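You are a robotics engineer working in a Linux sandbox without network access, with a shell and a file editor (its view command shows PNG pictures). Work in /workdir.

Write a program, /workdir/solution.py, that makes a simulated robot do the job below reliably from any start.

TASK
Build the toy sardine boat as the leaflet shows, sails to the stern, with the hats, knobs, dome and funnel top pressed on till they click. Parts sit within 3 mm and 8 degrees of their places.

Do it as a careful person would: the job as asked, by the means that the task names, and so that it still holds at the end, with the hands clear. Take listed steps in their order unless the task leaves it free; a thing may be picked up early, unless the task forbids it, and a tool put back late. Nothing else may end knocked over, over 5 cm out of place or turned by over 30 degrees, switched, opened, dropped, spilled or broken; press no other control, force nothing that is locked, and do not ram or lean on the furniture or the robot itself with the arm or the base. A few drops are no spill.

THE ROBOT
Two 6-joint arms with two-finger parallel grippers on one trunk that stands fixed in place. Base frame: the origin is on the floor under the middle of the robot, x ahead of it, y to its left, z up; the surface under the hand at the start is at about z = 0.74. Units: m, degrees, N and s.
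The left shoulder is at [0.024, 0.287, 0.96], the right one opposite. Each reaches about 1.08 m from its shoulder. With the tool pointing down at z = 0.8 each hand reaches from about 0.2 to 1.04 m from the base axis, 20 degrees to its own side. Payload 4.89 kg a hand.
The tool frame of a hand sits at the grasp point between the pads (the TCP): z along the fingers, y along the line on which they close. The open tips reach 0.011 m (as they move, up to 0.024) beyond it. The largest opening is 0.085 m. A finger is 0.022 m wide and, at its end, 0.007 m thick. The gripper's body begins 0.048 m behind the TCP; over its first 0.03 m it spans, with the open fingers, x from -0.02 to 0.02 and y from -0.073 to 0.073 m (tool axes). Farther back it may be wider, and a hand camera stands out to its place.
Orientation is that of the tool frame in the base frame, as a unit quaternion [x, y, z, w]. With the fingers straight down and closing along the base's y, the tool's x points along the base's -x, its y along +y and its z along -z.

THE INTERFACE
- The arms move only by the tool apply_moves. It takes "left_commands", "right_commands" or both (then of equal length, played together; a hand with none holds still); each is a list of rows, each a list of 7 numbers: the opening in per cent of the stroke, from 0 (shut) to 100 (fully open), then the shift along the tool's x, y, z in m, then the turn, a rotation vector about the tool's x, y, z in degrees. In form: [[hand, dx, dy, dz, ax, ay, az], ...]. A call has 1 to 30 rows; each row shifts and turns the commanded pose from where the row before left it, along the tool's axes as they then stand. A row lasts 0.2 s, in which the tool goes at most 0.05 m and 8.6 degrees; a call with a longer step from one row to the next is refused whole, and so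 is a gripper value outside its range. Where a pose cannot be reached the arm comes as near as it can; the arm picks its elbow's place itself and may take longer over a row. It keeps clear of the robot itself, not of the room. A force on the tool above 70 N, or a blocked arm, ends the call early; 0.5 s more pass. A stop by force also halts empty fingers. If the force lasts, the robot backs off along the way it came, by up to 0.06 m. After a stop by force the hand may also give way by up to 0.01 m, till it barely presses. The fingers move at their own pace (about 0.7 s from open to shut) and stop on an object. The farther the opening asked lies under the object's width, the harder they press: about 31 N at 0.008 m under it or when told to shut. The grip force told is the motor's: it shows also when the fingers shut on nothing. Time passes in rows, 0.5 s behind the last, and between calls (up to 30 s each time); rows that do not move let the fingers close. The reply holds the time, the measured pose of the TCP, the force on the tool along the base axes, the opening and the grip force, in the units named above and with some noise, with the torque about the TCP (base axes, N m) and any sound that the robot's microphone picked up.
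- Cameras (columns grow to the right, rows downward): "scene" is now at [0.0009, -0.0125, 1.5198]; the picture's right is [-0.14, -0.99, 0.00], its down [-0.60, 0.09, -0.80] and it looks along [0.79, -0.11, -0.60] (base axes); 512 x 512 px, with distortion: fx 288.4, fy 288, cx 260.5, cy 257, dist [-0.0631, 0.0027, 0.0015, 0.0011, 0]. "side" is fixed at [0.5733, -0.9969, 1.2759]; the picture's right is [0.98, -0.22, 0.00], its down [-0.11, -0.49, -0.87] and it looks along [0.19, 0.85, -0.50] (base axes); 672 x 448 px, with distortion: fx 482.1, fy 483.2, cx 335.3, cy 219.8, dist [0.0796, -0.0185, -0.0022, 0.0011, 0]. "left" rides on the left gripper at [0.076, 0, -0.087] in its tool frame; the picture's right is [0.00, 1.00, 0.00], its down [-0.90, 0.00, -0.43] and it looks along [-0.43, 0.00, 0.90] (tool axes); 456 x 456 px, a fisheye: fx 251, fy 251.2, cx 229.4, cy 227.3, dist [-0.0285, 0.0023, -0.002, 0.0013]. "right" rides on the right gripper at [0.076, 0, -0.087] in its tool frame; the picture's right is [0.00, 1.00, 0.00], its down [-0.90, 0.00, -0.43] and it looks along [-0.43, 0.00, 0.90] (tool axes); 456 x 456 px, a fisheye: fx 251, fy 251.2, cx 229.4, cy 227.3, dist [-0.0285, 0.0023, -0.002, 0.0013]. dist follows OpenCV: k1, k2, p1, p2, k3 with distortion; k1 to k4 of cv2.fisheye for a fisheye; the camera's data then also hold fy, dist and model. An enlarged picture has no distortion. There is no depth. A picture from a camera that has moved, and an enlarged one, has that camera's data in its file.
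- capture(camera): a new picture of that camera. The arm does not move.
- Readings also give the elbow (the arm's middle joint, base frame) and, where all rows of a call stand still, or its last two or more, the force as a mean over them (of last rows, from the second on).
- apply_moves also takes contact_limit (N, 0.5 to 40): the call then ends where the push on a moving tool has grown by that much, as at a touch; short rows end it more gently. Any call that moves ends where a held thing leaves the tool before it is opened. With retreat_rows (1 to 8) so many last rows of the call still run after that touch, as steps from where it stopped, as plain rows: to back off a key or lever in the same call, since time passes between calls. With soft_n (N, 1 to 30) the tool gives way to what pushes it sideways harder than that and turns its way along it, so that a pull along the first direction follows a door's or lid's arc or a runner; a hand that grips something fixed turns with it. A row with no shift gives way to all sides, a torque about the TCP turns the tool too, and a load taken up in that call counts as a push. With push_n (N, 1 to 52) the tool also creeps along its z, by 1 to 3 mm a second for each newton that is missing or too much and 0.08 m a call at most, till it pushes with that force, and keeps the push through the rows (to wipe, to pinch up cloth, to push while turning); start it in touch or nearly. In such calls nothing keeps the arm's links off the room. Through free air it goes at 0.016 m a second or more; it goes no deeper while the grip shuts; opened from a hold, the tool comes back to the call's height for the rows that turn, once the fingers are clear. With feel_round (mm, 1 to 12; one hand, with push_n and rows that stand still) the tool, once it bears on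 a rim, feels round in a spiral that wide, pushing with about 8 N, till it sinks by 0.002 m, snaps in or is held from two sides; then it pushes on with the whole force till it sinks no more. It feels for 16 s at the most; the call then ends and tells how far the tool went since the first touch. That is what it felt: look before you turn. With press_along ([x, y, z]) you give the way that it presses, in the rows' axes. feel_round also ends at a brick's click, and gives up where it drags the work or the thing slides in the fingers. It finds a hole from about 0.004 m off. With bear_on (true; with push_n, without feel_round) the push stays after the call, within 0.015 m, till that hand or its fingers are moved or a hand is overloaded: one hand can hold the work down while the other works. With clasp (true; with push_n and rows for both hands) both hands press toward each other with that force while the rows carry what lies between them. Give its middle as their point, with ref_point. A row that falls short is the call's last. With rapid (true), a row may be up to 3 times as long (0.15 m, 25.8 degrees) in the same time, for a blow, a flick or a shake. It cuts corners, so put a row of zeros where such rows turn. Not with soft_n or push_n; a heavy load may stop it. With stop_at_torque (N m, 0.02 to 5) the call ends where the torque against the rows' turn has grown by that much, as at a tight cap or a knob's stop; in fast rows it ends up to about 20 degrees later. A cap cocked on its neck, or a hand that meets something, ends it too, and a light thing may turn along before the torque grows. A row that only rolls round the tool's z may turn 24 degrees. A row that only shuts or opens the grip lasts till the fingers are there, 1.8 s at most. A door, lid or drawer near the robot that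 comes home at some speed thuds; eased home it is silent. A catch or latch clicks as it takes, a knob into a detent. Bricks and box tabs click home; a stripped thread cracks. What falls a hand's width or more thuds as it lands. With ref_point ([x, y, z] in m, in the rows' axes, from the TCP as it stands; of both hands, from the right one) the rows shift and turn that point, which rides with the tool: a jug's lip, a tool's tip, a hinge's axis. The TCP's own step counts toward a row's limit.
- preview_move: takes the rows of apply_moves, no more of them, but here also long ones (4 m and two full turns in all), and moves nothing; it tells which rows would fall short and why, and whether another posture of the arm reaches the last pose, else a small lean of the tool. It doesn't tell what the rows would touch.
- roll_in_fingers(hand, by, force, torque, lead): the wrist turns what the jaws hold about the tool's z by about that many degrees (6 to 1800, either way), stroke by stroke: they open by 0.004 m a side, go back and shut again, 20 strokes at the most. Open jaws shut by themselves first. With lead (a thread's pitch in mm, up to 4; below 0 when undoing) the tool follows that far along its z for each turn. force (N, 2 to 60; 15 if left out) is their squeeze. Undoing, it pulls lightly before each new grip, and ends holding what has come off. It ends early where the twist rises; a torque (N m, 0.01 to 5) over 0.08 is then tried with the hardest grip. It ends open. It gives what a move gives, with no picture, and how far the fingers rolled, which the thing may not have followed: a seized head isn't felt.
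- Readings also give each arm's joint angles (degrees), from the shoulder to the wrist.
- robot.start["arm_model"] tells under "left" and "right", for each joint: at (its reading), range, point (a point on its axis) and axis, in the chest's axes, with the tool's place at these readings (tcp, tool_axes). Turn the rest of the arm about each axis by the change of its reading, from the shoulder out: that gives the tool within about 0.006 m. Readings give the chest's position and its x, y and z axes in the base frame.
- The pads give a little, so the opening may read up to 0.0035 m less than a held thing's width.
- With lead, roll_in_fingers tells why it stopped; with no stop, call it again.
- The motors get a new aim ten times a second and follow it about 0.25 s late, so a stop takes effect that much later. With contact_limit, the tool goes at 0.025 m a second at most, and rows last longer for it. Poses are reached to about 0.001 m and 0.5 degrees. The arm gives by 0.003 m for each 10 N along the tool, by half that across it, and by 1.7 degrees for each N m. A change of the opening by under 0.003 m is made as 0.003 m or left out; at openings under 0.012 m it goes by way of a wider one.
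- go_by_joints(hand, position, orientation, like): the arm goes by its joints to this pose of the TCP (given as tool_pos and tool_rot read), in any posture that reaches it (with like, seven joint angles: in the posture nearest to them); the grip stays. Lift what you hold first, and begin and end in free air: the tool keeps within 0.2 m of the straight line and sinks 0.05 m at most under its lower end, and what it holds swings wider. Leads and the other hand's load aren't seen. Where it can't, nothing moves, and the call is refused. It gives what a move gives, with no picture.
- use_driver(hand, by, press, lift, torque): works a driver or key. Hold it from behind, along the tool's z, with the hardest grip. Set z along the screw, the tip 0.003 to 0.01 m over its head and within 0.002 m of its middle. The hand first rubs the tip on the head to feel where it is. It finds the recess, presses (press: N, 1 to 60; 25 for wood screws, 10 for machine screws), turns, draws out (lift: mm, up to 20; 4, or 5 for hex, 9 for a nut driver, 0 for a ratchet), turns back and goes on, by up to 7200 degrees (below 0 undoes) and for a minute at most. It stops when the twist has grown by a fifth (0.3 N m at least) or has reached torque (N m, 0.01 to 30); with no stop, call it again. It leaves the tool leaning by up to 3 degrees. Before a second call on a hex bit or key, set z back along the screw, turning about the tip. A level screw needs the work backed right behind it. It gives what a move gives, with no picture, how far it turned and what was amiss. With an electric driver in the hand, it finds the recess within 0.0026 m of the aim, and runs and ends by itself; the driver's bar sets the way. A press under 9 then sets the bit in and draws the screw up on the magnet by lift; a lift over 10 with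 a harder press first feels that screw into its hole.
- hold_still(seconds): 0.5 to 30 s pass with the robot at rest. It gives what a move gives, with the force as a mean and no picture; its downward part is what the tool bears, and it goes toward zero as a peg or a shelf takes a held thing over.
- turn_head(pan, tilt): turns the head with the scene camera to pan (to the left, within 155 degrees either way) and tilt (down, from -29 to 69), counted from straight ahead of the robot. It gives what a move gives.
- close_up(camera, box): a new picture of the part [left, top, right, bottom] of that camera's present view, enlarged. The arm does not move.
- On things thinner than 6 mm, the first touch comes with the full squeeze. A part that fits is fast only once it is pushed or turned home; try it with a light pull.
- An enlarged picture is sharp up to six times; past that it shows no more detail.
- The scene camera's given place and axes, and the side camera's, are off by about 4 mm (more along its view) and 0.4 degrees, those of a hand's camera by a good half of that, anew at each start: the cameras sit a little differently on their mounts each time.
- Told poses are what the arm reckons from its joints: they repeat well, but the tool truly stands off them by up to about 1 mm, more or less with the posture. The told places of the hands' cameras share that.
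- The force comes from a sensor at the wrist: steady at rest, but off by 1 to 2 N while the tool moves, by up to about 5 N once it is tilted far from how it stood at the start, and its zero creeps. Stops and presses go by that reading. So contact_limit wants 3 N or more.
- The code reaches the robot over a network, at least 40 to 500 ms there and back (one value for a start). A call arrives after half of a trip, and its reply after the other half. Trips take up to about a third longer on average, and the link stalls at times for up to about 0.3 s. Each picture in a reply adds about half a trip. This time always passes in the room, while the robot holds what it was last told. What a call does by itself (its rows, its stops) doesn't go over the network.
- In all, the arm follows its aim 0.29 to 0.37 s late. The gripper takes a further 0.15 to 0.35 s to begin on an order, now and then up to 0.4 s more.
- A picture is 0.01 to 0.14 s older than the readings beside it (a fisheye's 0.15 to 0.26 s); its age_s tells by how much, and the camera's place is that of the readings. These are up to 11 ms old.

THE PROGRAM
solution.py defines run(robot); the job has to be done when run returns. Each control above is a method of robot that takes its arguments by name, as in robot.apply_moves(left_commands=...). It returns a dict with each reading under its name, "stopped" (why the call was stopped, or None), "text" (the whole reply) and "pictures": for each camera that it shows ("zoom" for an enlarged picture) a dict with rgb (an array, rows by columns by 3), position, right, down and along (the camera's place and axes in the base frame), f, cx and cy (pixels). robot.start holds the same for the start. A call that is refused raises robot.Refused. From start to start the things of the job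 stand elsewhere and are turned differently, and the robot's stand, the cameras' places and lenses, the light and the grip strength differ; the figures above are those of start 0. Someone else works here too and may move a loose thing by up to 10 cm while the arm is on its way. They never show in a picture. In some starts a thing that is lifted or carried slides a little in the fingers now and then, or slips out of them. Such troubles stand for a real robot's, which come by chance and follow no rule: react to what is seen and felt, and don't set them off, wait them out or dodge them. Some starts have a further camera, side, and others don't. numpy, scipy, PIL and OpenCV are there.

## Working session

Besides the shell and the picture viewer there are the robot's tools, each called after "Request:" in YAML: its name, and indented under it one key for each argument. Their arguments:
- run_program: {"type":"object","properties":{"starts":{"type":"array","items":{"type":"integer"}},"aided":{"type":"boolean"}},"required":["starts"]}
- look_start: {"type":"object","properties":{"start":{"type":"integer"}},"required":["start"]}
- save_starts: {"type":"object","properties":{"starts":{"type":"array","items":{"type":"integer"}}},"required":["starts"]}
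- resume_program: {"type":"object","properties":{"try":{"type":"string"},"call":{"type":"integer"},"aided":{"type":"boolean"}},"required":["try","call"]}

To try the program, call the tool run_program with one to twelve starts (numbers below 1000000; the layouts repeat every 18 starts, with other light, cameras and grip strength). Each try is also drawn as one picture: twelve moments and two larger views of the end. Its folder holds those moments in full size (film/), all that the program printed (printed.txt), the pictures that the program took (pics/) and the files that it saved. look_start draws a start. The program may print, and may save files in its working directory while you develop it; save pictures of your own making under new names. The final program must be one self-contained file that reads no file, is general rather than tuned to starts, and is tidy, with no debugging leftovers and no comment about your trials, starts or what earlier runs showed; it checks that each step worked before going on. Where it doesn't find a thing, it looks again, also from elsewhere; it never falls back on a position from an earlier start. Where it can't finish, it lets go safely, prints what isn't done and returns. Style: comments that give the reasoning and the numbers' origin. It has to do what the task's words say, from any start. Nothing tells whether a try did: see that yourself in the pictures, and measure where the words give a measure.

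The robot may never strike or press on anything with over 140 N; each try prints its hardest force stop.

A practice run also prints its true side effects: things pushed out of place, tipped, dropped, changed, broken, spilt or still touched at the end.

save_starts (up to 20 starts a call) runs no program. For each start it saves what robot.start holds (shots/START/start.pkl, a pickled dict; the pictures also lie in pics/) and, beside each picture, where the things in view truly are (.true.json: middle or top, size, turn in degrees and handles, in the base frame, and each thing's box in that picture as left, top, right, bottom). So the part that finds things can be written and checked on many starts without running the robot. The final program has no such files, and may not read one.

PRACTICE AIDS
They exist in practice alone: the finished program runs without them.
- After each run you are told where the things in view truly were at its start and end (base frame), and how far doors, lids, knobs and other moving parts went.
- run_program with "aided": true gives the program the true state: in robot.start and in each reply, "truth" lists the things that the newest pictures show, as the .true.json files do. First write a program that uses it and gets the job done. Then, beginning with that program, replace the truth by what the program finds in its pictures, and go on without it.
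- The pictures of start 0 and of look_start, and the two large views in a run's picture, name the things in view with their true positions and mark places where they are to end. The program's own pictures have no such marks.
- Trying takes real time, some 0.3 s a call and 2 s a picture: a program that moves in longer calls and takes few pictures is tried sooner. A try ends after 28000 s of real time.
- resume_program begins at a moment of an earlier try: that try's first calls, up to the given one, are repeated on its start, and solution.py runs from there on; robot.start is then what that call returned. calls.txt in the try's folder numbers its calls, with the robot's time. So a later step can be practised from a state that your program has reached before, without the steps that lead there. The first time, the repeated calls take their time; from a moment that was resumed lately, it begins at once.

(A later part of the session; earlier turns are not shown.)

```bash
cd /workdir && cat src/d_fit.py src/e_find.py src/f_plan.py
```

```text
# ---------------------------------------------------------------------------
# Fitting a shape to a picture's edges
# ---------------------------------------------------------------------------

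def colours(picture):
    """The picture in Lab, with the colour channels weighted up: shadows change them less than lightness."""
    if picture.lab is None:
        picture.lab = cv2.cvtColor(picture.rgb.astype(np.float32) / 255, cv2.COLOR_RGB2Lab) * np.float32([1, 1.3, 1.3])
    return picture.lab


def unhidden(picture, thing, P):
    """Which of the points lie in the picture, and behind nothing that is known to stand in the way."""
    local = apply(inverse(picture.T), P)
    seen = (local[:, 2] > 0.02) & picture.inside(picture.pixels(local), 3)
    P = P + 1.5 * MM * unit(picture.T[:3, 3] - P)  # so that what a thing stands on does not hide its foot
    for other, T in picture.screens:
        if other is not thing and seen.any():
            back = inverse(T)
            seen[seen] = ~other.shape.hides(apply(back, P[seen]), apply(back, picture.T[:3, 3]), other.slack)
    return seen


def edges_seen(picture, thing, T):
    """The thing's edge samples in view: their points in its own frame, their pixels and their normals."""
    index, _ = thing.shape.shown(apply(inverse(T), picture.T[:3, 3]))
    E = thing.shape.edges[index]
    E = E[unhidden(picture, thing, apply(T, E[:, :3]))]
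    uv = picture.project(apply(T, E[:, :3]))
    along = unit(picture.project(apply(T, E[:, :3] + 0.1 * MM * E[:, 3:6])) - uv)
    return E[:, :3], uv, along[:, ::-1] * (-1, 1)


def nearest_edges(smooth, uv, normals, reach):
    """How far along each normal the likeliest edge lies (px), and how clear it is (0 to 1)."""
    s = np.arange(-int(2 * reach) - 3, int(2 * reach) + 4) / 2
    line = uv[:, None] + s[:, None] * normals[:, None]
    sideways = (normals[:, ::-1] * (1, -1))[:, None]
    profile = sum(sample(smooth, line + k * sideways) for k in (-1.5, 0, 1.5)) / 3
    step, s = norm(profile[:, 2:] - profile[:, :-2]), s[2:-2]
    before, here, after = step[:, :-2], step[:, 1:-1], step[:, 2:]
    merit = np.where((here >= before) & (here > after), np.sqrt(here) * np.exp(-0.5 * (s / (0.6 * reach)) ** 2), 0)
    best = np.arange(len(uv)), merit.argmax(axis=1)
    a, b, c = before[best], here[best], after[best]
    offset = s[best[1]] + np.clip(0.25 * (a - c) / np.minimum(a - 2 * b + c, -1e-6), -0.25, 0.25)
    return offset, np.clip((b - 0.7) / 2.5, 0, 1) * (merit[best] > 0)  # grain makes steps of about 0.7


def refine(pictures, thing, start, spread, axes=np.eye(3), about=None, reach=1.5 * MM, begin=None):
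    """The pose near `start` that lays the thing's edges on the pictures', and the share of them found there.

    `spread` is the doubt about `start`: mm along and degrees round `axes`, turning about `about`.
    The edges are first sought within `reach` of where the pose `begin` (else `start`) puts them.
    """
    about = start[:3, 3] if about is None else about
    basis = np.kron(np.eye(2), axes) * np.r_[np.array(spread[:3]) * MM, np.radians(spread[3:])]

    def moved(d):
        return nudged(start, basis @ d, about)

    d = np.zeros(6)
    if begin is not None:
        change = gap(start, begin)
        change[:3] = apply(begin @ inverse(start), about) - about
        d = np.linalg.solve(basis, change)
    smooth = [cv2.GaussianBlur(colours(picture), (0, 0), 0.9) for picture in pictures]
    support = 0.0
    for share in (1, 0.7, 0.45, 0.3, 0.2, 0):
        T, terms = moved(d), []
        for picture, image in zip(pictures, smooth):
            P, uv, normals = edges_seen(picture, thing, T)
            if len(P) < 12:
                continue
            scale = picture.scale(apply(T, P.mean(axis=0)))
            width = max(2.0, share * reach * scale)
            offset, clarity = nearest_edges(image, uv, normals, width)
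            slope = np.column_stack([np.sum((picture.project(apply(moved(d + e), P)) - uv) * normals, axis=1)
                                     for e in 1e-3 * np.eye(6)]) / 1e-3
            # Neighbouring samples err alike, so a picture counts as 40 samples, each good to 0.1 mm or 0.4 px.
            weight = min(1, 40 / len(P)) / max(0.1 * MM * scale, 0.4, width / 5) ** 2
            terms.append((slope, offset, clarity, np.full(len(P), weight), np.full(len(P), width / 3.5),
                          np.full(len(P), max(1.0, 0.25 * MM * scale))))
        if not terms:
            return start, 0.0
        slope, offset, clarity, weight, soft, near = (np.concatenate(column) for column in zip(*terms))
        step = np.zeros(6)
        for _ in range(6):
            w = weight * clarity / (1 + ((offset - slope @ step) / soft) ** 2)
            step = np.linalg.solve(slope.T @ (slope * w[:, None]) + np.eye(6), slope.T @ (w * offset) - d)
        d = d + step
        support = np.mean(np.sqrt(clarity) * (np.abs(offset - slope @ step) < near))
    return moved(d), support


def edge_directions(picture, blur):
    """Per pixel, the direction of the edge as (cos, sin) of twice its angle; near 0 where there is none."""
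    if blur not in picture.directions:
        image = cv2.GaussianBlur(colours(picture), (0, 0), blur)
        gx, gy = (cv2.Sobel(image, -1, *order, scale=blur / 8) for order in ((1, 0), (0, 1)))
        xx, yy, xy = (np.sum(a * b, axis=2) for a, b in ((gx, gx), (gy, gy), (gx, gy)))
        level_ = xx + yy + 0.5 * cv2.GaussianBlur(xx + yy, (0, 0), 2 * blur) + 0.5
        picture.directions[blur] = np.dstack([xx - yy, 2 * xy]) / level_[..., None]
    return picture.directions[blur]


def search(picture, thing, poses, reach, step, axes=np.eye(3)[:2], count=3):
    """Slide each pose over a grid along two axes; give the few placings whose edges agree best with the picture."""
    n = int(reach / step)
    grid = np.stack(np.meshgrid(*[np.arange(-n, n + 1) * step] * 2), axis=-1).reshape(-1, 2) @ axes
    blur = float(np.clip(np.round(0.8 * step * picture.scale(poses[0][:3, 3])), 1, 8))
    field, found = edge_directions(picture, blur), []
    for T in poses:
        P, _, normals = edges_seen(picture, thing, T)
        if len(P) < 12:
            continue
        chosen = np.linspace(0, len(P) - 1, min(len(P), 120)).astype(int)
        (nx, ny), uv = normals[chosen].T, picture.project(apply(T, P[chosen]) + grid[:, None])
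        agreement = np.sum(sample(field, uv) * np.column_stack([nx * nx - ny * ny, 2 * nx * ny]), axis=2)
        score = np.mean(agreement * picture.inside(uv), axis=1).reshape(2 * n + 1, -1)
        for i in np.flatnonzero(score == ndimage.maximum_filter(score, 5)):
            found.append((score.flat[i], shifted(T, grid[i])))
    return [T for _, T in sorted(found, key=lambda item: -item[0])[:count]]


def locate(pictures, thing, spread, reach, turns=(0,), axes=np.eye(3), about=None):
    """Like refine, from the best of several beginnings within `reach` of the thing's supposed pose."""
    poses = [thing.T @ level(0, 0, 0, yaw) for yaw in turns]
    begins = [thing.T] + search(pictures[0], thing, poses, reach, reach / 10)
    fits = [refine(pictures, thing, thing.T, spread, axes, about, 1.5 * MM, begin) for begin in begins]
    return max(fits, key=lambda fit: fit[1])


# ---------------------------------------------------------------------------
# Finding things by their paint
# ---------------------------------------------------------------------------

def stitched(tiles, correction=None):
    """One picture from enlarged ones that a camera took without moving."""
    f = np.mean([tile['f'] for tile in tiles])
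    corners = [(np.array([[0, 0], tile['rgb'].shape[1::-1]]) - (tile['cx'], tile['cy'])) * f / tile['f'] for tile in tiles]
    low, high = np.min(corners, axis=(0, 1)), np.max(corners, axis=(0, 1))
    size = tuple((high - low).astype(int))
    total, weights = 0, 1e-6
    for tile, (corner, _) in zip(tiles, corners):
        warp = np.column_stack([np.eye(2) * f / tile['f'], corner - low])
        inner = ndimage.distance_transform_cdt(np.pad(np.ones(tile['rgb'].shape[:2]), 1))[1:-1, 1:-1]
        weight = cv2.warpAffine(inner.astype(np.float32) ** 2, warp, size)[..., None]
        total = total + weight * cv2.warpAffine(tile['rgb'], warp, size, flags=cv2.INTER_CUBIC,
                                                borderMode=cv2.BORDER_REPLICATE)
        weights = weights + weight
    rgb = np.where(weights > 0.5, total / weights, np.median(tiles[len(tiles) // 2]['rgb'], axis=(0, 1)))
    return Picture(dict(tiles[0], rgb=np.round(rgb).astype(np.uint8), f=f, fy=f, cx=-low[0], cy=-low[1]), correction)


def silhouette(picture, thing, T):
    """A window of the picture round the thing, and the pixels in it that its paint and all of it cover."""
    outlines = [(picture.project(apply(T, corners)), painted) for corners, _, painted in thing.shape.solids]
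    pixels, pad = np.vstack([uv for uv, _ in outlines]), 6 * MM * picture.scale(T[:3, 3]) + 2
    low = np.clip(pixels.min(axis=0) - pad, 0, picture.size - 1).astype(int)
    high = np.clip(pixels.max(axis=0) + pad, low + 1, picture.size).astype(int)
    mask = np.zeros((high - low)[::-1], np.uint8)
    for uv, painted in outlines:
        cv2.fillConvexPoly(mask, cv2.convexHull(np.round((uv - low) * 16).astype(np.int32)), 1 + painted, shift=4)
    return np.s_[low[1]:high[1], low[0]:high[0]], mask == 2, mask > 0


# Hue, chroma and lightness ranges in Lab, once the picture is balanced so that the table top is grey with L = 73.
PAINTS = {'white': ((-180, 180), (0, 17), (55, 101)), 'black': ((-180, 180), (0, 15), (0, 36)),
          'sky': ((-128, -92), (20, 60), (45, 92)), 'blue': ((-90, -60), (24, 80), (10, 62)),
          'teal': ((165, 235), (14, 50), (20, 80)), 'green': ((130, 165), (20, 80), (15, 80)),
          'red': ((12, 43), (33, 110), (15, 70)), 'orange': ((42, 75), (26, 100), (35, 90)),
          'yellow': ((82, 104), (39, 110), (30, 100)), 'gold': ((78, 104), (30, 90), (25, 90)),
          'wood': ((62, 92), (15, 40), (35, 90))}


def square(middle, half):
    return np.asarray(middle)[:2] + np.array([(-1, -1), (1, -1), (1, 1), (-1, 1)]) * half


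def depth_in(outline, P):
    """How far points lie inside a convex outline on the table."""
    sides = ConvexHull(outline).equations
    return -(P[..., :2] @ sides[:, :2].T + sides[:, 2]).max(axis=-1)


class Scan:
    """A picture, searched for things that stand within an outline on the table."""

    def __init__(self, picture, outline):
        self.picture, self.outline = picture, outline
        spans = zip(outline.min(axis=0) - 0.03, outline.max(axis=0) + 0.03)
        self.grid = np.stack(np.meshgrid(*[np.arange(a, b, 2 * MM) for a, b in spans]), axis=-1)
        self.depth = depth_in(outline, self.grid)
        bare = sample(picture.rgb, self.pixels(TABLE))[picture.inside(self.pixels(TABLE)) & (self.depth > 0)]
        balanced = cv2.GaussianBlur(picture.rgb * 0.7 / np.median(bare, axis=0), (0, 0), 1)
        L, a, b = cv2.split(cv2.cvtColor(np.clip(balanced, 0, 1).astype(np.float32), cv2.COLOR_RGB2Lab))
        self.hue, self.chroma, self.lightness = np.degrees(np.arctan2(b, a)), np.hypot(a, b), L
        self.masks = {}

    def pixels(self, z):
        return self.picture.project(np.dstack([self.grid, np.full(self.grid.shape[:2], z)]))

    def brightness(self):
        """The blue channel, in which the warm table is darkest, over its level in the 150 mm around."""
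        blue = cv2.GaussianBlur(np.float32(self.picture.rgb[..., 2]), (0, 0), 1)
        shrink = 1 / (8 * MM * self.picture.scale(np.r_[self.grid.mean(axis=(0, 1)), TABLE]))
        around = ndimage.percentile_filter(cv2.resize(blue, None, None, shrink, shrink, cv2.INTER_AREA), 70, 19)
        return blue / (cv2.resize(around, blue.shape[::-1]) + 1)

    def painted(self, paint):
        if paint not in self.masks:
            hue, chroma, lightness = PAINTS[paint]
            self.masks[paint] = np.float32(((self.hue - hue[0]) % 360 <= hue[1] - hue[0])
                                           & (self.chroma >= chroma[0]) & (self.chroma <= chroma[1])
                                           & (self.lightness >= lightness[0]) & (self.lightness <= lightness[1]))
            if paint == 'white':
                self.masks[paint] *= np.clip((self.brightness() - 1.09) / 0.08, 0, 1)  # the planks' streaks reach 1.1
        return self.masks[paint]

    def table_top(self):
        """The outline of the grey planks, which a painted frame parts from the floor."""
        uv = self.pixels(TABLE)
        grey = (sample(np.float32((self.chroma < 12) & (self.lightness > 40)), uv) > 0.5) & self.picture.inside(uv)
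        patches, _ = ndimage.label(ndimage.binary_opening(ndimage.binary_closing(grey), iterations=3))
        P = self.grid[patches == np.bincount(patches[patches > 0]).argmax()]
        return P[ConvexHull(P).vertices]

    def seeds(self, thing, z, count):
        """The places at height z with the most of the thing's paint on them and the least around."""
        free = self.painted(thing.paint).copy()
        for other, T in self.picture.screens:
            if other is not thing:
                window, _, covered = silhouette(self.picture, other, T)
                free[window][ndimage.binary_dilation(covered, iterations=3)] = 0
        uv = self.pixels(z)
        plan = sample(free, uv) * self.picture.inside(uv)
        cells = np.ptp(thing.shape.corners()[:, :2], axis=0).min() / (2 * MM)
        merit = ndimage.gaussian_filter(plan, cells / 4) - ndimage.gaussian_filter(plan, cells)
        if not thing.period:  # a round thing makes a spot, not a streak: take off what is lopsided
            xx, yy, xy = (ndimage.gaussian_filter(plan, cells / 3, order) for order in ((0, 2), (2, 0), (1, 1)))
            merit -= (cells / 3) ** 2 * np.hypot(xx - yy, 2 * xy)
        peaks = np.flatnonzero((merit == ndimage.maximum_filter(merit, int(cells))) & (merit > 0.08) & (self.depth > -0.03))
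        return self.grid.reshape(-1, 2)[peaks[np.argsort(-merit.flat[peaks])][:count]]

    def likeness(self, thing, T):
        """How well the thing's paint fills its outline at T without spilling over it (0 to 1)."""
        window, inner, covered = silhouette(self.picture, thing, T)
        paint, outside = self.painted(thing.paint)[window], ndimage.distance_transform_edt(~covered)
        ring = (outside > 2) & (outside < 2 + 4 * MM * self.picture.scale(T[:3, 3]))
        fill, spill = (paint[mask].sum() / max(1, mask.sum()) for mask in (inner, ring))
        return min(1.0, fill / 0.4) * (1 - spill)  # less than half of a block or of the buoy is painted

    def candidates(self, thing, count):
        """Poses at which the thing may stand, each with a score from 0 to 1."""
        corners = np.vstack([corners for corners, _, painted in thing.shape.solids if painted])
        floor = TABLE - corners[:, 2].min()
        size = np.ptp(corners[:, :2], axis=0).max()
        # A step of the turn moves the thing's ends by about as much as a step of the search.
        step = max(1.5 * MM, size / 50)
        yaws = np.arange(0, thing.period, np.degrees(4 * step / size)) if thing.period else [0]
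        found = []
        for x, y in self.seeds(thing, floor + np.median(corners[:, 2]), count):
            poses = [level(x, y, floor, yaw) for yaw in yaws]
            for T in search(self.picture, thing, poses, np.clip(0.6 * size, 0.012, 0.13), step, count=2):
                T, support = refine([self.picture], thing, T, (5, 5, 0.01, 0.01, 0.01, 5), reach=1.5 * step)
                if depth_in(self.outline, T[:3, 3]) > -0.02:
                    found.append((support * self.likeness(thing, T), T))
        return sorted(found, key=lambda item: -item[0])


# ---------------------------------------------------------------------------
# Planning grips and routes
# ---------------------------------------------------------------------------

PLAY, RELEASE = 10, 5  # mm by which the jaws are wider than a part when they come to it and when they leave it
HOVER = 10 * MM  # a part waits this far above its peg or socket while the camera checks the two
PARKED = {side: aim(mirror * (0.42, 0.6, 1.0), 0) for side, mirror in MIRROR.items()}  # out of the head's view
PITCHES = (0, -15, 15, -25, 25, -35, 35, -45, 45, 55)
CRAMPED = {16: 0, 8: 0.3, 4: 1.2, 2: 4}  # the cost of each margin, in the units of a grip's cost
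Transfer = collections.namedtuple('Transfer', 'side grip pick put hold')


def headroom(part, grip):
    """How far above its grip the hand looks at a part: the fingertips stay 15 mm over it."""
    return part.shape.corners()[:, 2].max() + (15 - grip.low) * MM


@functools.cache
def holds(shape, grip):
    """The tool's poses in a part's frame for this grip, by pitch, at which only the pads touch the part."""
    part = Thing('', shape, None)
    part.T = level(0.8, 0, TABLE + 0.1)
    own, (tips, rest) = Relief([part]), hand_points(round(grip.width + RELEASE))
    poses = {pitch: grip_pose(grip.heading, pitch, grip.width, grip.low, grip.offset) for pitch in PITCHES}
    return {pitch: G for pitch, G in poses.items()
            if own.clears(apply(part.T @ G, tips), 1, 0.5) and own.clears(apply(part.T @ G, rest), 1, 2)}


def cheapest_first(options, work_out, slack=0.0):
    """Yield (cost, result) in rising order, working out no more of the (least cost, option) pairs than needed."""
    found, order = [], itertools.count()
    for least, option in sorted(options, key=lambda item: item[0]) + [(np.inf, None)]:
        while found and found[0][0] <= least + slack:
            yield heapq.heappop(found)[::2]
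        for extra, result in work_out(option) if least < np.inf else ():
            heapq.heappush(found, (least + extra, next(order), result))


def stances(relief, side, part, T, G, opening, lift):
    """Yield (cost, tool pose) for the ways to stand at G on a part at T, or on its like turned about its axis."""
    def strain(q):
        # A stretched elbow, a flat wrist and a wound-up roll leave little scope for corrections.
        return np.exp((JOINT_LOW[2] - q[2]) / 8) + ((q[4] - 90) / 70) ** 4 + 0.6 * (q[5] / 168) ** 2

    def with_room(tool):
        margin = relief.room(side, tool, min(STROKE, opening))
        return [(CRAMPED[margin], tool)] if margin else []

    tools = [T @ level(0, 0, 0, yaw) @ G for yaw in range(0, 360, part.period or 15)]
    angles = [joints(side, raised(tool, lift)) for tool in tools]
    return cheapest_first([(strain(q), tool) for q, tool in zip(angles, tools) if q is not None], with_room)


def transfers(part, start, place, relief):
    """Yield (cost, transfer) for the ways to take a part from start to a place in one grip."""
    def with_arms(option):
        grip, G = option
        goal = raised(place.host.T @ place.seat, grip.drop * MM)
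        for side in MIRROR:
            put = next(stances(relief, side, part, goal, G, grip.width + RELEASE, place.depth + HOVER), None)
            pick = put and next(stances(relief, side, part, start, G, grip.width + PLAY, headroom(part, grip)), None)
            if pick:
                yield pick[0] + put[0], Transfer(side, grip, pick[1], put[1], inverse(G))

    return cheapest_first([(grip.cost + abs(pitch) / 18 + max(0, pitch - 30) / 20, (grip, G)) for grip in part.grips
                           for pitch, G in holds(part.shape, grip).items()], with_arms, slack=0.5)


def blend(side, A, B):
    """The joint angles on the way from A to B when all joints turn evenly, about 12 mm or 2.5 degrees apart."""
    a, b = joints(side, A, 3), joints(side, B, 3)
    return np.linspace(a, b, int(max(norm(B[:3, 3] - A[:3, 3]) / 0.012, np.abs(b - a).max() / 2.5)) + 2)


def route(relief, side, A, B, opening, part=None, hold=None):
    """The corner poses of a short free way from A to B, or None. The way straight up from both is taken as free.

    The hand may carry a part, at the pose `hold` in the tool frame.
    """
    load = [apply(hold, part.shape.edges[::5, :3])] if part else []
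    points = np.vstack([P[::2] for P in hand_points(round(opening))] + load)

    def free(P, Q, margin):
        angles = blend(side, P, Q)
        for i in np.argsort(np.arange(len(angles)) % 4, kind='stable'):
            T, arm = posture(side, angles[i])
            if not (relief.clears(apply(T, points), margin) and relief.clears(arm, 65)):
                return False
        return True

    def exits(T, margin):
        """Ways out: up as far as needed or as the arm can, then maybe up and back toward the shoulder."""
        back = unit((ARM_BASE * MIRROR[side] - T[:3, 3]) * (1, 1, 0))
        ways = []
        for height in (0, 0.01, 0.02, 0.04, 0.06, 0.09, 0.12, 0.16, 0.2, 0.25, 0.3):
            top = raised(T, height)
            if joints(side, top, 3) is None:
                break
            for away, up in ((0, 0), (0.06, 0.04), (0.12, 0.1), (0.2, 0.05)):
                out = shifted(top, away * back + up * UP)
                if joints(side, out, 3) is not None and free(top, out, margin):
                    ways.append((height + 1.5 * away + up, top, out))
        return ways

    for margin in (16, 8, 4, 2):
        pairs = itertools.product(exits(A, margin), exits(B, margin))
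        for a, b in sorted(pairs, key=lambda pair: pair[0][0] + pair[1][0]):
            if free(a[2], b[2], margin):
                return [a[1], a[2], b[2], b[1], B]
    return None


def direct(part, start, place, things):
    """The cheapest transfer for which both routes are free, as (cost, transfer), or None."""
    relief = Relief(things)
    for cost, way in itertools.islice(transfers(part, start, place, relief), 8):
        above, over = raised(way.pick, headroom(part, way.grip)), raised(way.put, place.depth + HOVER)
        if (route(relief, way.side, above, over, way.grip.width, part, way.hold)
                and route(relief, way.side, PARKED[way.side], above, min(STROKE, way.grip.width + PLAY))):
            return cost, way
    return None
```

```bash
cd /workdir && cat src/g_arm.py src/h_bench.py
```

```text
# ---------------------------------------------------------------------------
# An arm with its camera
# ---------------------------------------------------------------------------

MOUNT = pose((0.0758, 0, -0.0869), turn('y', -25.48) @ turn('z', 90))  # the hand camera's told place on the tool
GIVE = np.array([0.2, 0.2, 0.45]) * MM  # how far the outstretched arm gives per newton along the tool's axes


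class Setback(Exception):
    """A step did not go as it should have."""


def pad_lines(opening):
    """The edges of the two pads that face the hand's camera, in the tool frame."""
    shape, tip, facing = Shape(0.8), tip_reach(opening), unit(np.array([1.0, 0, -1]))
    lines = [((11, 1.49, -34), (11, 1.49, -5)), ((11, 6.59, -34), (11, 6.59, -5)), ((-11, 0, -34), (-11, 0, -5)),
             ((11, 2, -37.45), (11, 6.5, -37.45)), ((10.5, 2, -3.07), (10.5, 6.5, -3.07)), ((-6, 0, 0), (6, 0, 0))]
    for side, ends in itertools.product((-1, 1), lines):
        shape.line(*[(x, side * (opening / 2 + y), tip + z) for x, y, z in ends], facing, facing)
    return Thing('pads', shape, None)


@functools.cache
def fingers(opening):
    shape = Shape()
    for corners in finger_solids(opening) + [PALM]:
        shape.solid(corners)
    return Thing('fingers', shape, None)


class Arm:
    def __init__(self, robot, side):
        self.robot, self.side = robot, side
        self.bias, self.correction = np.zeros(3), np.eye(4)
        self.clicked = False  # whether a click was heard since this was last cleared
        self.read(robot.start)
        self.aimed, self.jaws = self.T, self.opening  # what it was last told
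        self.lens = Picture(robot.capture(camera=side)['pictures'][side])
        self.part = self.grip = self.hold = None  # what it carries, how, and the pose of that in the tool frame

    def read(self, reply):
        side = self.side
        self.T = pose(reply[side + '_tool_pos'] + self.bias, Rotation.from_quat(reply[side + '_tool_rot']).as_matrix())
        self.opening, self.force = reply[side + '_opening'] / MM, np.array(reply[side + '_ft_force'])
        self.clicked = self.clicked or any(word in str(reply.get('heard')) for word in ('snap', 'click'))

    def follow(self, path, **options):
        """Play a row for each pose of the path; tell why it was stopped, if it was."""
        percent = float(np.clip(self.jaws / STROKE * 100 + 0.5, 0, 100)) if self.jaws else 0.0
        for i in range(0, len(path), 30):
            rows = []
            for T in path[i:i + 30]:
                step, self.aimed = gap(np.eye(4), inverse(self.aimed) @ T), T
                rows.append([percent, *step[:3].tolist(), *np.degrees(step[3:]).tolist()])
            reply = self.robot.apply_moves(**{self.side + '_commands': rows}, **options)
            self.read(reply)
            if self.part:
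                self.part.T = self.T @ self.hold
            if reply['stopped']:
                self.aimed = self.T
                return reply['stopped']
        return None

    def resync(self):
        """In free air the tool stands on the grid point nearest to its aim; any more than that is the aim's drift."""
        off, grid = gap(self.aimed, self.T), np.repeat([0.5 * MM, np.radians(0.25)], 3)
        self.aimed = nudged(self.aimed, off - np.clip(off, -grid, grid))

    def go(self, path):
        stopped = self.follow(path + path[-1:] * 2)
        if stopped or norm(self.T[:3, 3] - path[-1][:3, 3]) > 0.01:
            self.aimed = self.T
            raise Setback(f'the {self.side} arm did not get through ({stopped})')
        self.resync()

    def settle(self, T):
        """Make a short move in free air to the grid point nearest to T."""
        for _ in range(3):
            off = np.abs(gap(self.T, T))
            if off[:3].max() < 0.6 * MM and off[3:].max() < np.radians(0.35):
                break
            self.go(straight(self.aimed, T, 0.02, 4))

    def travel(self, corners):
        path = [self.aimed]
        for T in corners:
            if norm(gap(path[-1], T)) > 1e-6:
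                for q in blend(self.side, path[-1], T)[:0:-3][::-1]:
                    path += straight(path[-1], posture(self.side, q)[0], 0.048, 8.4)
                path.append(T)  # twice, since the arm lags and would cut the corner
        self.go(path[1:-1] or path)

    def press(self, zero, forces, sink):
        """Press straight down, harder step by step and with no side force, till a click or `sink` deeper."""
        give, floor = self.T[:3, :3] @ np.diag(GIVE) @ self.T[:3, :3].T, self.T[2, 3] - sink
        for force in forces:
            if self.clicked or self.T[2, 3] < floor:
                break
            goal = shifted(self.aimed, give @ (self.force - zero - force * UP))
            self.follow(straight(self.aimed, goal, 2 * MM) + [goal])
        self.follow(straight(self.aimed, self.T, 4 * MM) + [self.T] * 2)

    def set_jaws(self, opening):
        self.jaws = min(STROKE, opening)
        return self.follow([self.aimed] * 2)

    def screens(self, things, T=None):
        T = self.T if T is None else T
        return [(fingers(round(self.opening)), T)] + [(thing, thing.T) for thing in things]

    def view(self, things, T=None):
        """The camera's whole view from a tool pose, to reckon what it would show."""
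        self.lens.T = (self.T if T is None else T) @ MOUNT @ self.correction
        self.lens.screens = self.screens(things, T)
        return self.lens

    def close_up(self, points):
        view = self.view([])
        uv = np.clip(view.project(points), 0, view.size)
        half = np.clip(np.ptp(uv, axis=0).max() / 2 + 6, 38, 200)  # 38 px: enlarged six times
        middle = np.clip((uv.min(axis=0) + uv.max(axis=0)) / 2, half, view.size - half)
        box = np.round(np.r_[middle - half, middle + half]).astype(int).tolist()
        data = self.robot.close_up(camera=self.side, box=box)['pictures']['zoom']
        # The picture tells the tool's pose too, without the readings' steady offset.
        tool = Picture(data).told @ inverse(MOUNT)
        offset = tool[:3, 3] - self.T[:3, 3]
        self.bias, self.aimed, self.T = self.bias + offset, shifted(self.aimed, offset), tool
        return data

    def look(self, points, things):
        picture = Picture(self.close_up(points), self.correction)
        picture.screens = self.screens(things)
        return picture

    def calibrate(self):
        """Find how the camera truly sits on the hand, from where it shows the open pads."""
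        pads = pad_lines(self.opening)
        P = pads.shape.edges[:, :3]
        picture = stitched([self.close_up(apply(self.T, P[side * P[:, 1] > 0] * 1.15)) for side in (-1, 1)])
        self.correction, support = mount_error(picture, pads, self.T)
        return support


def mount_error(picture, thing, T, spread=(3, 3, 3, 0.35, 0.35, 0.35), reach=10 * MM):
    """The correction of a camera's told pose under which it shows the thing at T, and the support for it."""
    axes, eye = picture.T[:3, :3], picture.T[:3, 3]
    sight = unit(T[:3, 3] - eye)
    poses = [shifted(T, k * reach / 4 * sight) for k in range(-3, 4)]
    fits = [refine([picture], thing, T, spread, axes, eye, reach / 10, begin)
            for begin in search(picture, thing, poses, reach, reach / 20, axes.T[:2], count=4)]
    seen, support = max(fits, key=lambda fit: fit[1], default=(T, 0.0))
    return inverse(picture.told) @ T @ inverse(seen) @ picture.T, support


# ---------------------------------------------------------------------------
# What is where
# ---------------------------------------------------------------------------

SURE, LIKELY = 0.55, 0.3  # scores of a find: no second look is needed; it is worth going there
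SEEN = 0.45  # the share of a thing's edges that must show where a fit puts them


class Bench:
    """The robot, and what it knows of the things before it."""

    def __init__(self, robot):
        self.robot = robot
        self.arms = {side: Arm(robot, side) for side in MIRROR}
        self.hull, self.leaflet = Thing('hull', HULL, 'wood', 360), Thing('leaflet', LEAFLET, None)
        self.parts = kit(self.hull)
        self.sails = [part for part in self.parts if part.holder]
        self.head_correction = None
        self.top = None  # the outline of the table top

    def things(self, *left_out):
        everything = [self.hull, self.leaflet, *self.parts, *(sail.holder for sail in self.sails)]
        return [thing for thing in everything if thing.T is not None and thing not in left_out]

    def held(self):
        return [arm.part for arm in self.arms.values() if arm.part]

    def loose(self):
        return [part for part in self.parts if not part.placed and part not in self.held()]

    def aboard(self):
        return [part for part in self.parts if part.placed]

    def boat(self):
        """The hull with what it carries so far, as one thing to look for."""
        boat = Thing('boat', HULL.carrying([(p.shape, inverse(self.hull.T) @ p.T) for p in self.aboard()]), 'wood', 360)
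        boat.T = self.hull.T
        return boat

    def set_hull(self, T):
        for part in self.aboard():
            part.T = T @ inverse(self.hull.T) @ part.T
        self.hull.T = T

    def travel(self, arm, goal):
        """Take one arm to a pose, with the other one parked."""
        if goal is not PARKED[arm.side]:
            self.park(*(other for other in self.arms.values() if other is not arm))
        way = route(Relief(self.things(arm.part)), arm.side, arm.aimed, goal, arm.jaws or arm.opening, arm.part, arm.hold)
        if way is None:
            raise Setback(f'the {arm.side} arm has no free way')
        arm.travel(way)

    def park(self, *arms):
        for arm in arms:
            if norm(arm.aimed[:3, 3] - PARKED[arm.side][:3, 3]) > 0.01:
                self.travel(arm, PARKED[arm.side])

    def calibrate(self):
        for arm in self.arms.values():
            arm.jaws = STROKE
            for heading in (0, 40, -40):
                self.travel(arm, PARKED[arm.side] @ level(0, 0, 0, heading) if heading else PARKED[arm.side])
                if arm.calibrate() > 0.75:
                    break
            else:
                raise Setback(f"the {arm.side} hand's camera does not show its pads clearly")

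    def look_down(self, point, height, extent):
        """A picture of a square of the table from the hand nearest to it, or None if neither gets there."""
        corners = point + extent / 2 * np.array([(1, 1, 0), (1, -1, 0), (-1, 1, 0), (-1, -1, 0)])
        for arm in sorted(self.arms.values(), key=lambda arm: norm(ARM_BASE * MIRROR[arm.side] - point)):
            for back, pitch, heading in itertools.product((0.05, 0.12, 0.2), (0, 15), (0, 30, -30)):
                T = aim(point + (-back - 0.12, 0, height), heading, pitch)
                if not arm.part and joints(arm.side, T) is not None and Relief(self.things()).room(arm.side, T, STROKE):
                    arm.jaws = STROKE
                    self.travel(arm, T)
                    return arm, corners
        return None, corners

    def sight_hull(self, pictures, spread, reach):
        for picture in pictures:
            picture.screens = [item for item in picture.screens if item[0] not in (self.hull, *self.aboard())]
        boat = self.boat()
        T, support = refine(pictures, boat, boat.T, spread, about=boat.T[:3, 3])
        if support < 0.7:
            T, support = locate(pictures, boat, spread, reach, (-2, 0, 2))
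        if support < SEEN:
            raise Setback('the hull is not where it was')
        self.set_hull(T)
        for picture in pictures:
            picture.screens += [(thing, thing.T) for thing in (self.hull, *self.aboard())]

    def overview(self):
        """Find the hull and the leaflet; give the head's enlarged picture of the table round them."""
        self.park(*self.arms.values())
        boat = self.boat() if self.aboard() else self.hull
        for pan in (0, 25, -25):
            self.robot.turn_head(pan=pan, tilt=42)
            wide = Picture(self.robot.capture(camera='scene')['pictures']['scene'], self.head_correction)
            for _, T in Scan(wide, square((0.85, 0), (0.3, 0.6))).candidates(boat, 2)[:3:2]:
                tiles = []
                for y in (0.48, 0.16, -0.16, -0.48):
                    point = np.array([0.83, T[1, 3] + y, TABLE])
                    uv, half = wide.project(point), max(43, 0.21 * wide.scale(point))
                    box = np.clip(np.r_[uv - half, uv + half], 0, wide.size[0]).round().astype(int).tolist()
                    tiles.append(self.robot.close_up(camera='scene', box=box)['pictures']['zoom'])
                picture = stitched(tiles, self.head_correction)
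                found = Scan(picture, square(T[:2, 3], 0.25)).candidates(boat, 1)
                if found and found[0][0] > LIKELY:
                    self.set_hull(found[0][1])
                    self.find_leaflet(wide)
                    return picture
        raise Setback('the hull is not to be seen')

    def find_leaflet(self, wide):
        x, y = self.hull.T[:2, 3]
        poses = [level(x + 0.2, y, TABLE, yaw) for yaw in range(-28, 29, 4)]
        T, support = max((refine([wide], self.leaflet, T, (10, 10, 0.01, 0.01, 0.01, 3), reach=10 * MM)
                          for T in search(wide, self.leaflet, poses, 0.3, 0.008)), key=lambda fit: fit[1])
        self.leaflet.T = T if support > SURE else None

    def find_sails(self, scan, scores):
        """Find the holders, and tell by the outline above each which sail it holds and which way that points."""
        picture, finds = scan.picture, []
        for score, T in scan.candidates(self.sails[0].holder, 4):
            for sail, yaw in itertools.product(self.sails, (0, 180)):
                stand = T @ level(0, 0, 0, yaw)
                if score > 0.7 * LIKELY and sail in self.loose():
                    upright = raised(stand, PLATE)
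                    seen, support = refine([picture], sail, upright, (0.5, 0.5, 0.3, 1.5, 1.5, 2), reach=5 * MM)
                    finds.append((min(support, 1.5 * score), support, sail, stand, seen))
            if score > LIKELY:
                for sail in self.sails:  # an empty holder is still in the way
                    if sail not in self.loose() and norm(sail.holder.T[:3, 3] - T[:3, 3]) < 0.05:
                        sail.holder.T = T
        for score, _, sail, stand, seen in sorted(finds, key=lambda find: -find[1]):
            others = [s.holder.T for s in self.sails if s is not sail and s.holder.T is not None]
            if sail.T is None and score > LIKELY and all(norm(T[:3, 3] - stand[:3, 3]) > 0.05 for T in others):
                sail.T, sail.holder.T, scores[sail] = seen, stand, score

    def find_parts(self, picture, scores):
        """Look in a picture for the loose parts that are not yet sure; the best matches claim their places first."""
        scan = Scan(picture, self.top)
        unsure = [part for part in self.loose() if scores.get(part, 0) < SURE]
        kept = [item for item in picture.screens if item[0].name == 'fingers']
        picture.screens = kept + [(thing, thing.T) for thing in self.things(*unsure)]
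        if any(sail.T is None for sail in self.sails):
            self.find_sails(scan, scores)
        unsure = [part for part in unsure if not part.holder]
        picture.screens = kept + [(thing, thing.T) for thing in self.things(*unsure)]
        finds = [(score, part, T) for part in unsure for score, T in scan.candidates(part, 4 if part.period else 10)]
        finds += [(scores[part], part, part.T) for part in unsure if part.T is not None]
        for part in unsure:
            part.T = None
        for score, part, T in sorted(finds, key=lambda find: -find[0]):
            if part.T is None and score > LIKELY and Relief(self.things(self.leaflet)).clears(T[None, :3, 3], 4, -1):
                part.T, scores[part] = T, score

    def survey(self):
        """Find everything anew: with the head first, then from above with a hand for what is still in doubt."""
        picture = self.overview()
        for part in self.loose():
            part.T = None
            if part.holder:
                part.holder.T = None
        if self.head_correction is None:
            # The head's camera is off by up to 10 mm on the table; the hull, measured by a hand, sets it right.
            arm, corners = self.look_down(self.hull.T[:3, 3], 0.24, 0.3)
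            halves = [self.hull.shape.corners()[side * self.hull.shape.corners()[:, 0] > -0.05] for side in (-1, 1)]
            self.sight_hull([arm.look(apply(self.hull.T, P), []) for P in halves], (8, 8, 1, 0.2, 0.2, 2), 15 * MM)
            self.head_correction, _ = mount_error(picture, self.hull, self.hull.T, (4, 4, 6, 0.4, 0.4, 0.4), 20 * MM)
            picture.T = picture.told @ self.head_correction
            self.top = Scan(picture, square((0.85, self.hull.T[1, 3]), (0.3, 0.7))).table_top()
        scores = {}
        self.find_parts(picture, scores)
        for y in (0, -0.3, 0.3, -0.5, 0.5):
            if all(scores.get(part, 0) >= (LIKELY if part.holder else SURE) for part in self.loose()):
                break
            point = np.array([0.92, self.hull.T[1, 3] + y, TABLE])
            arm, corners = self.look_down(point, 0.3, 0.34)
            if arm:
                self.find_parts(arm.look(corners, []), scores)
```

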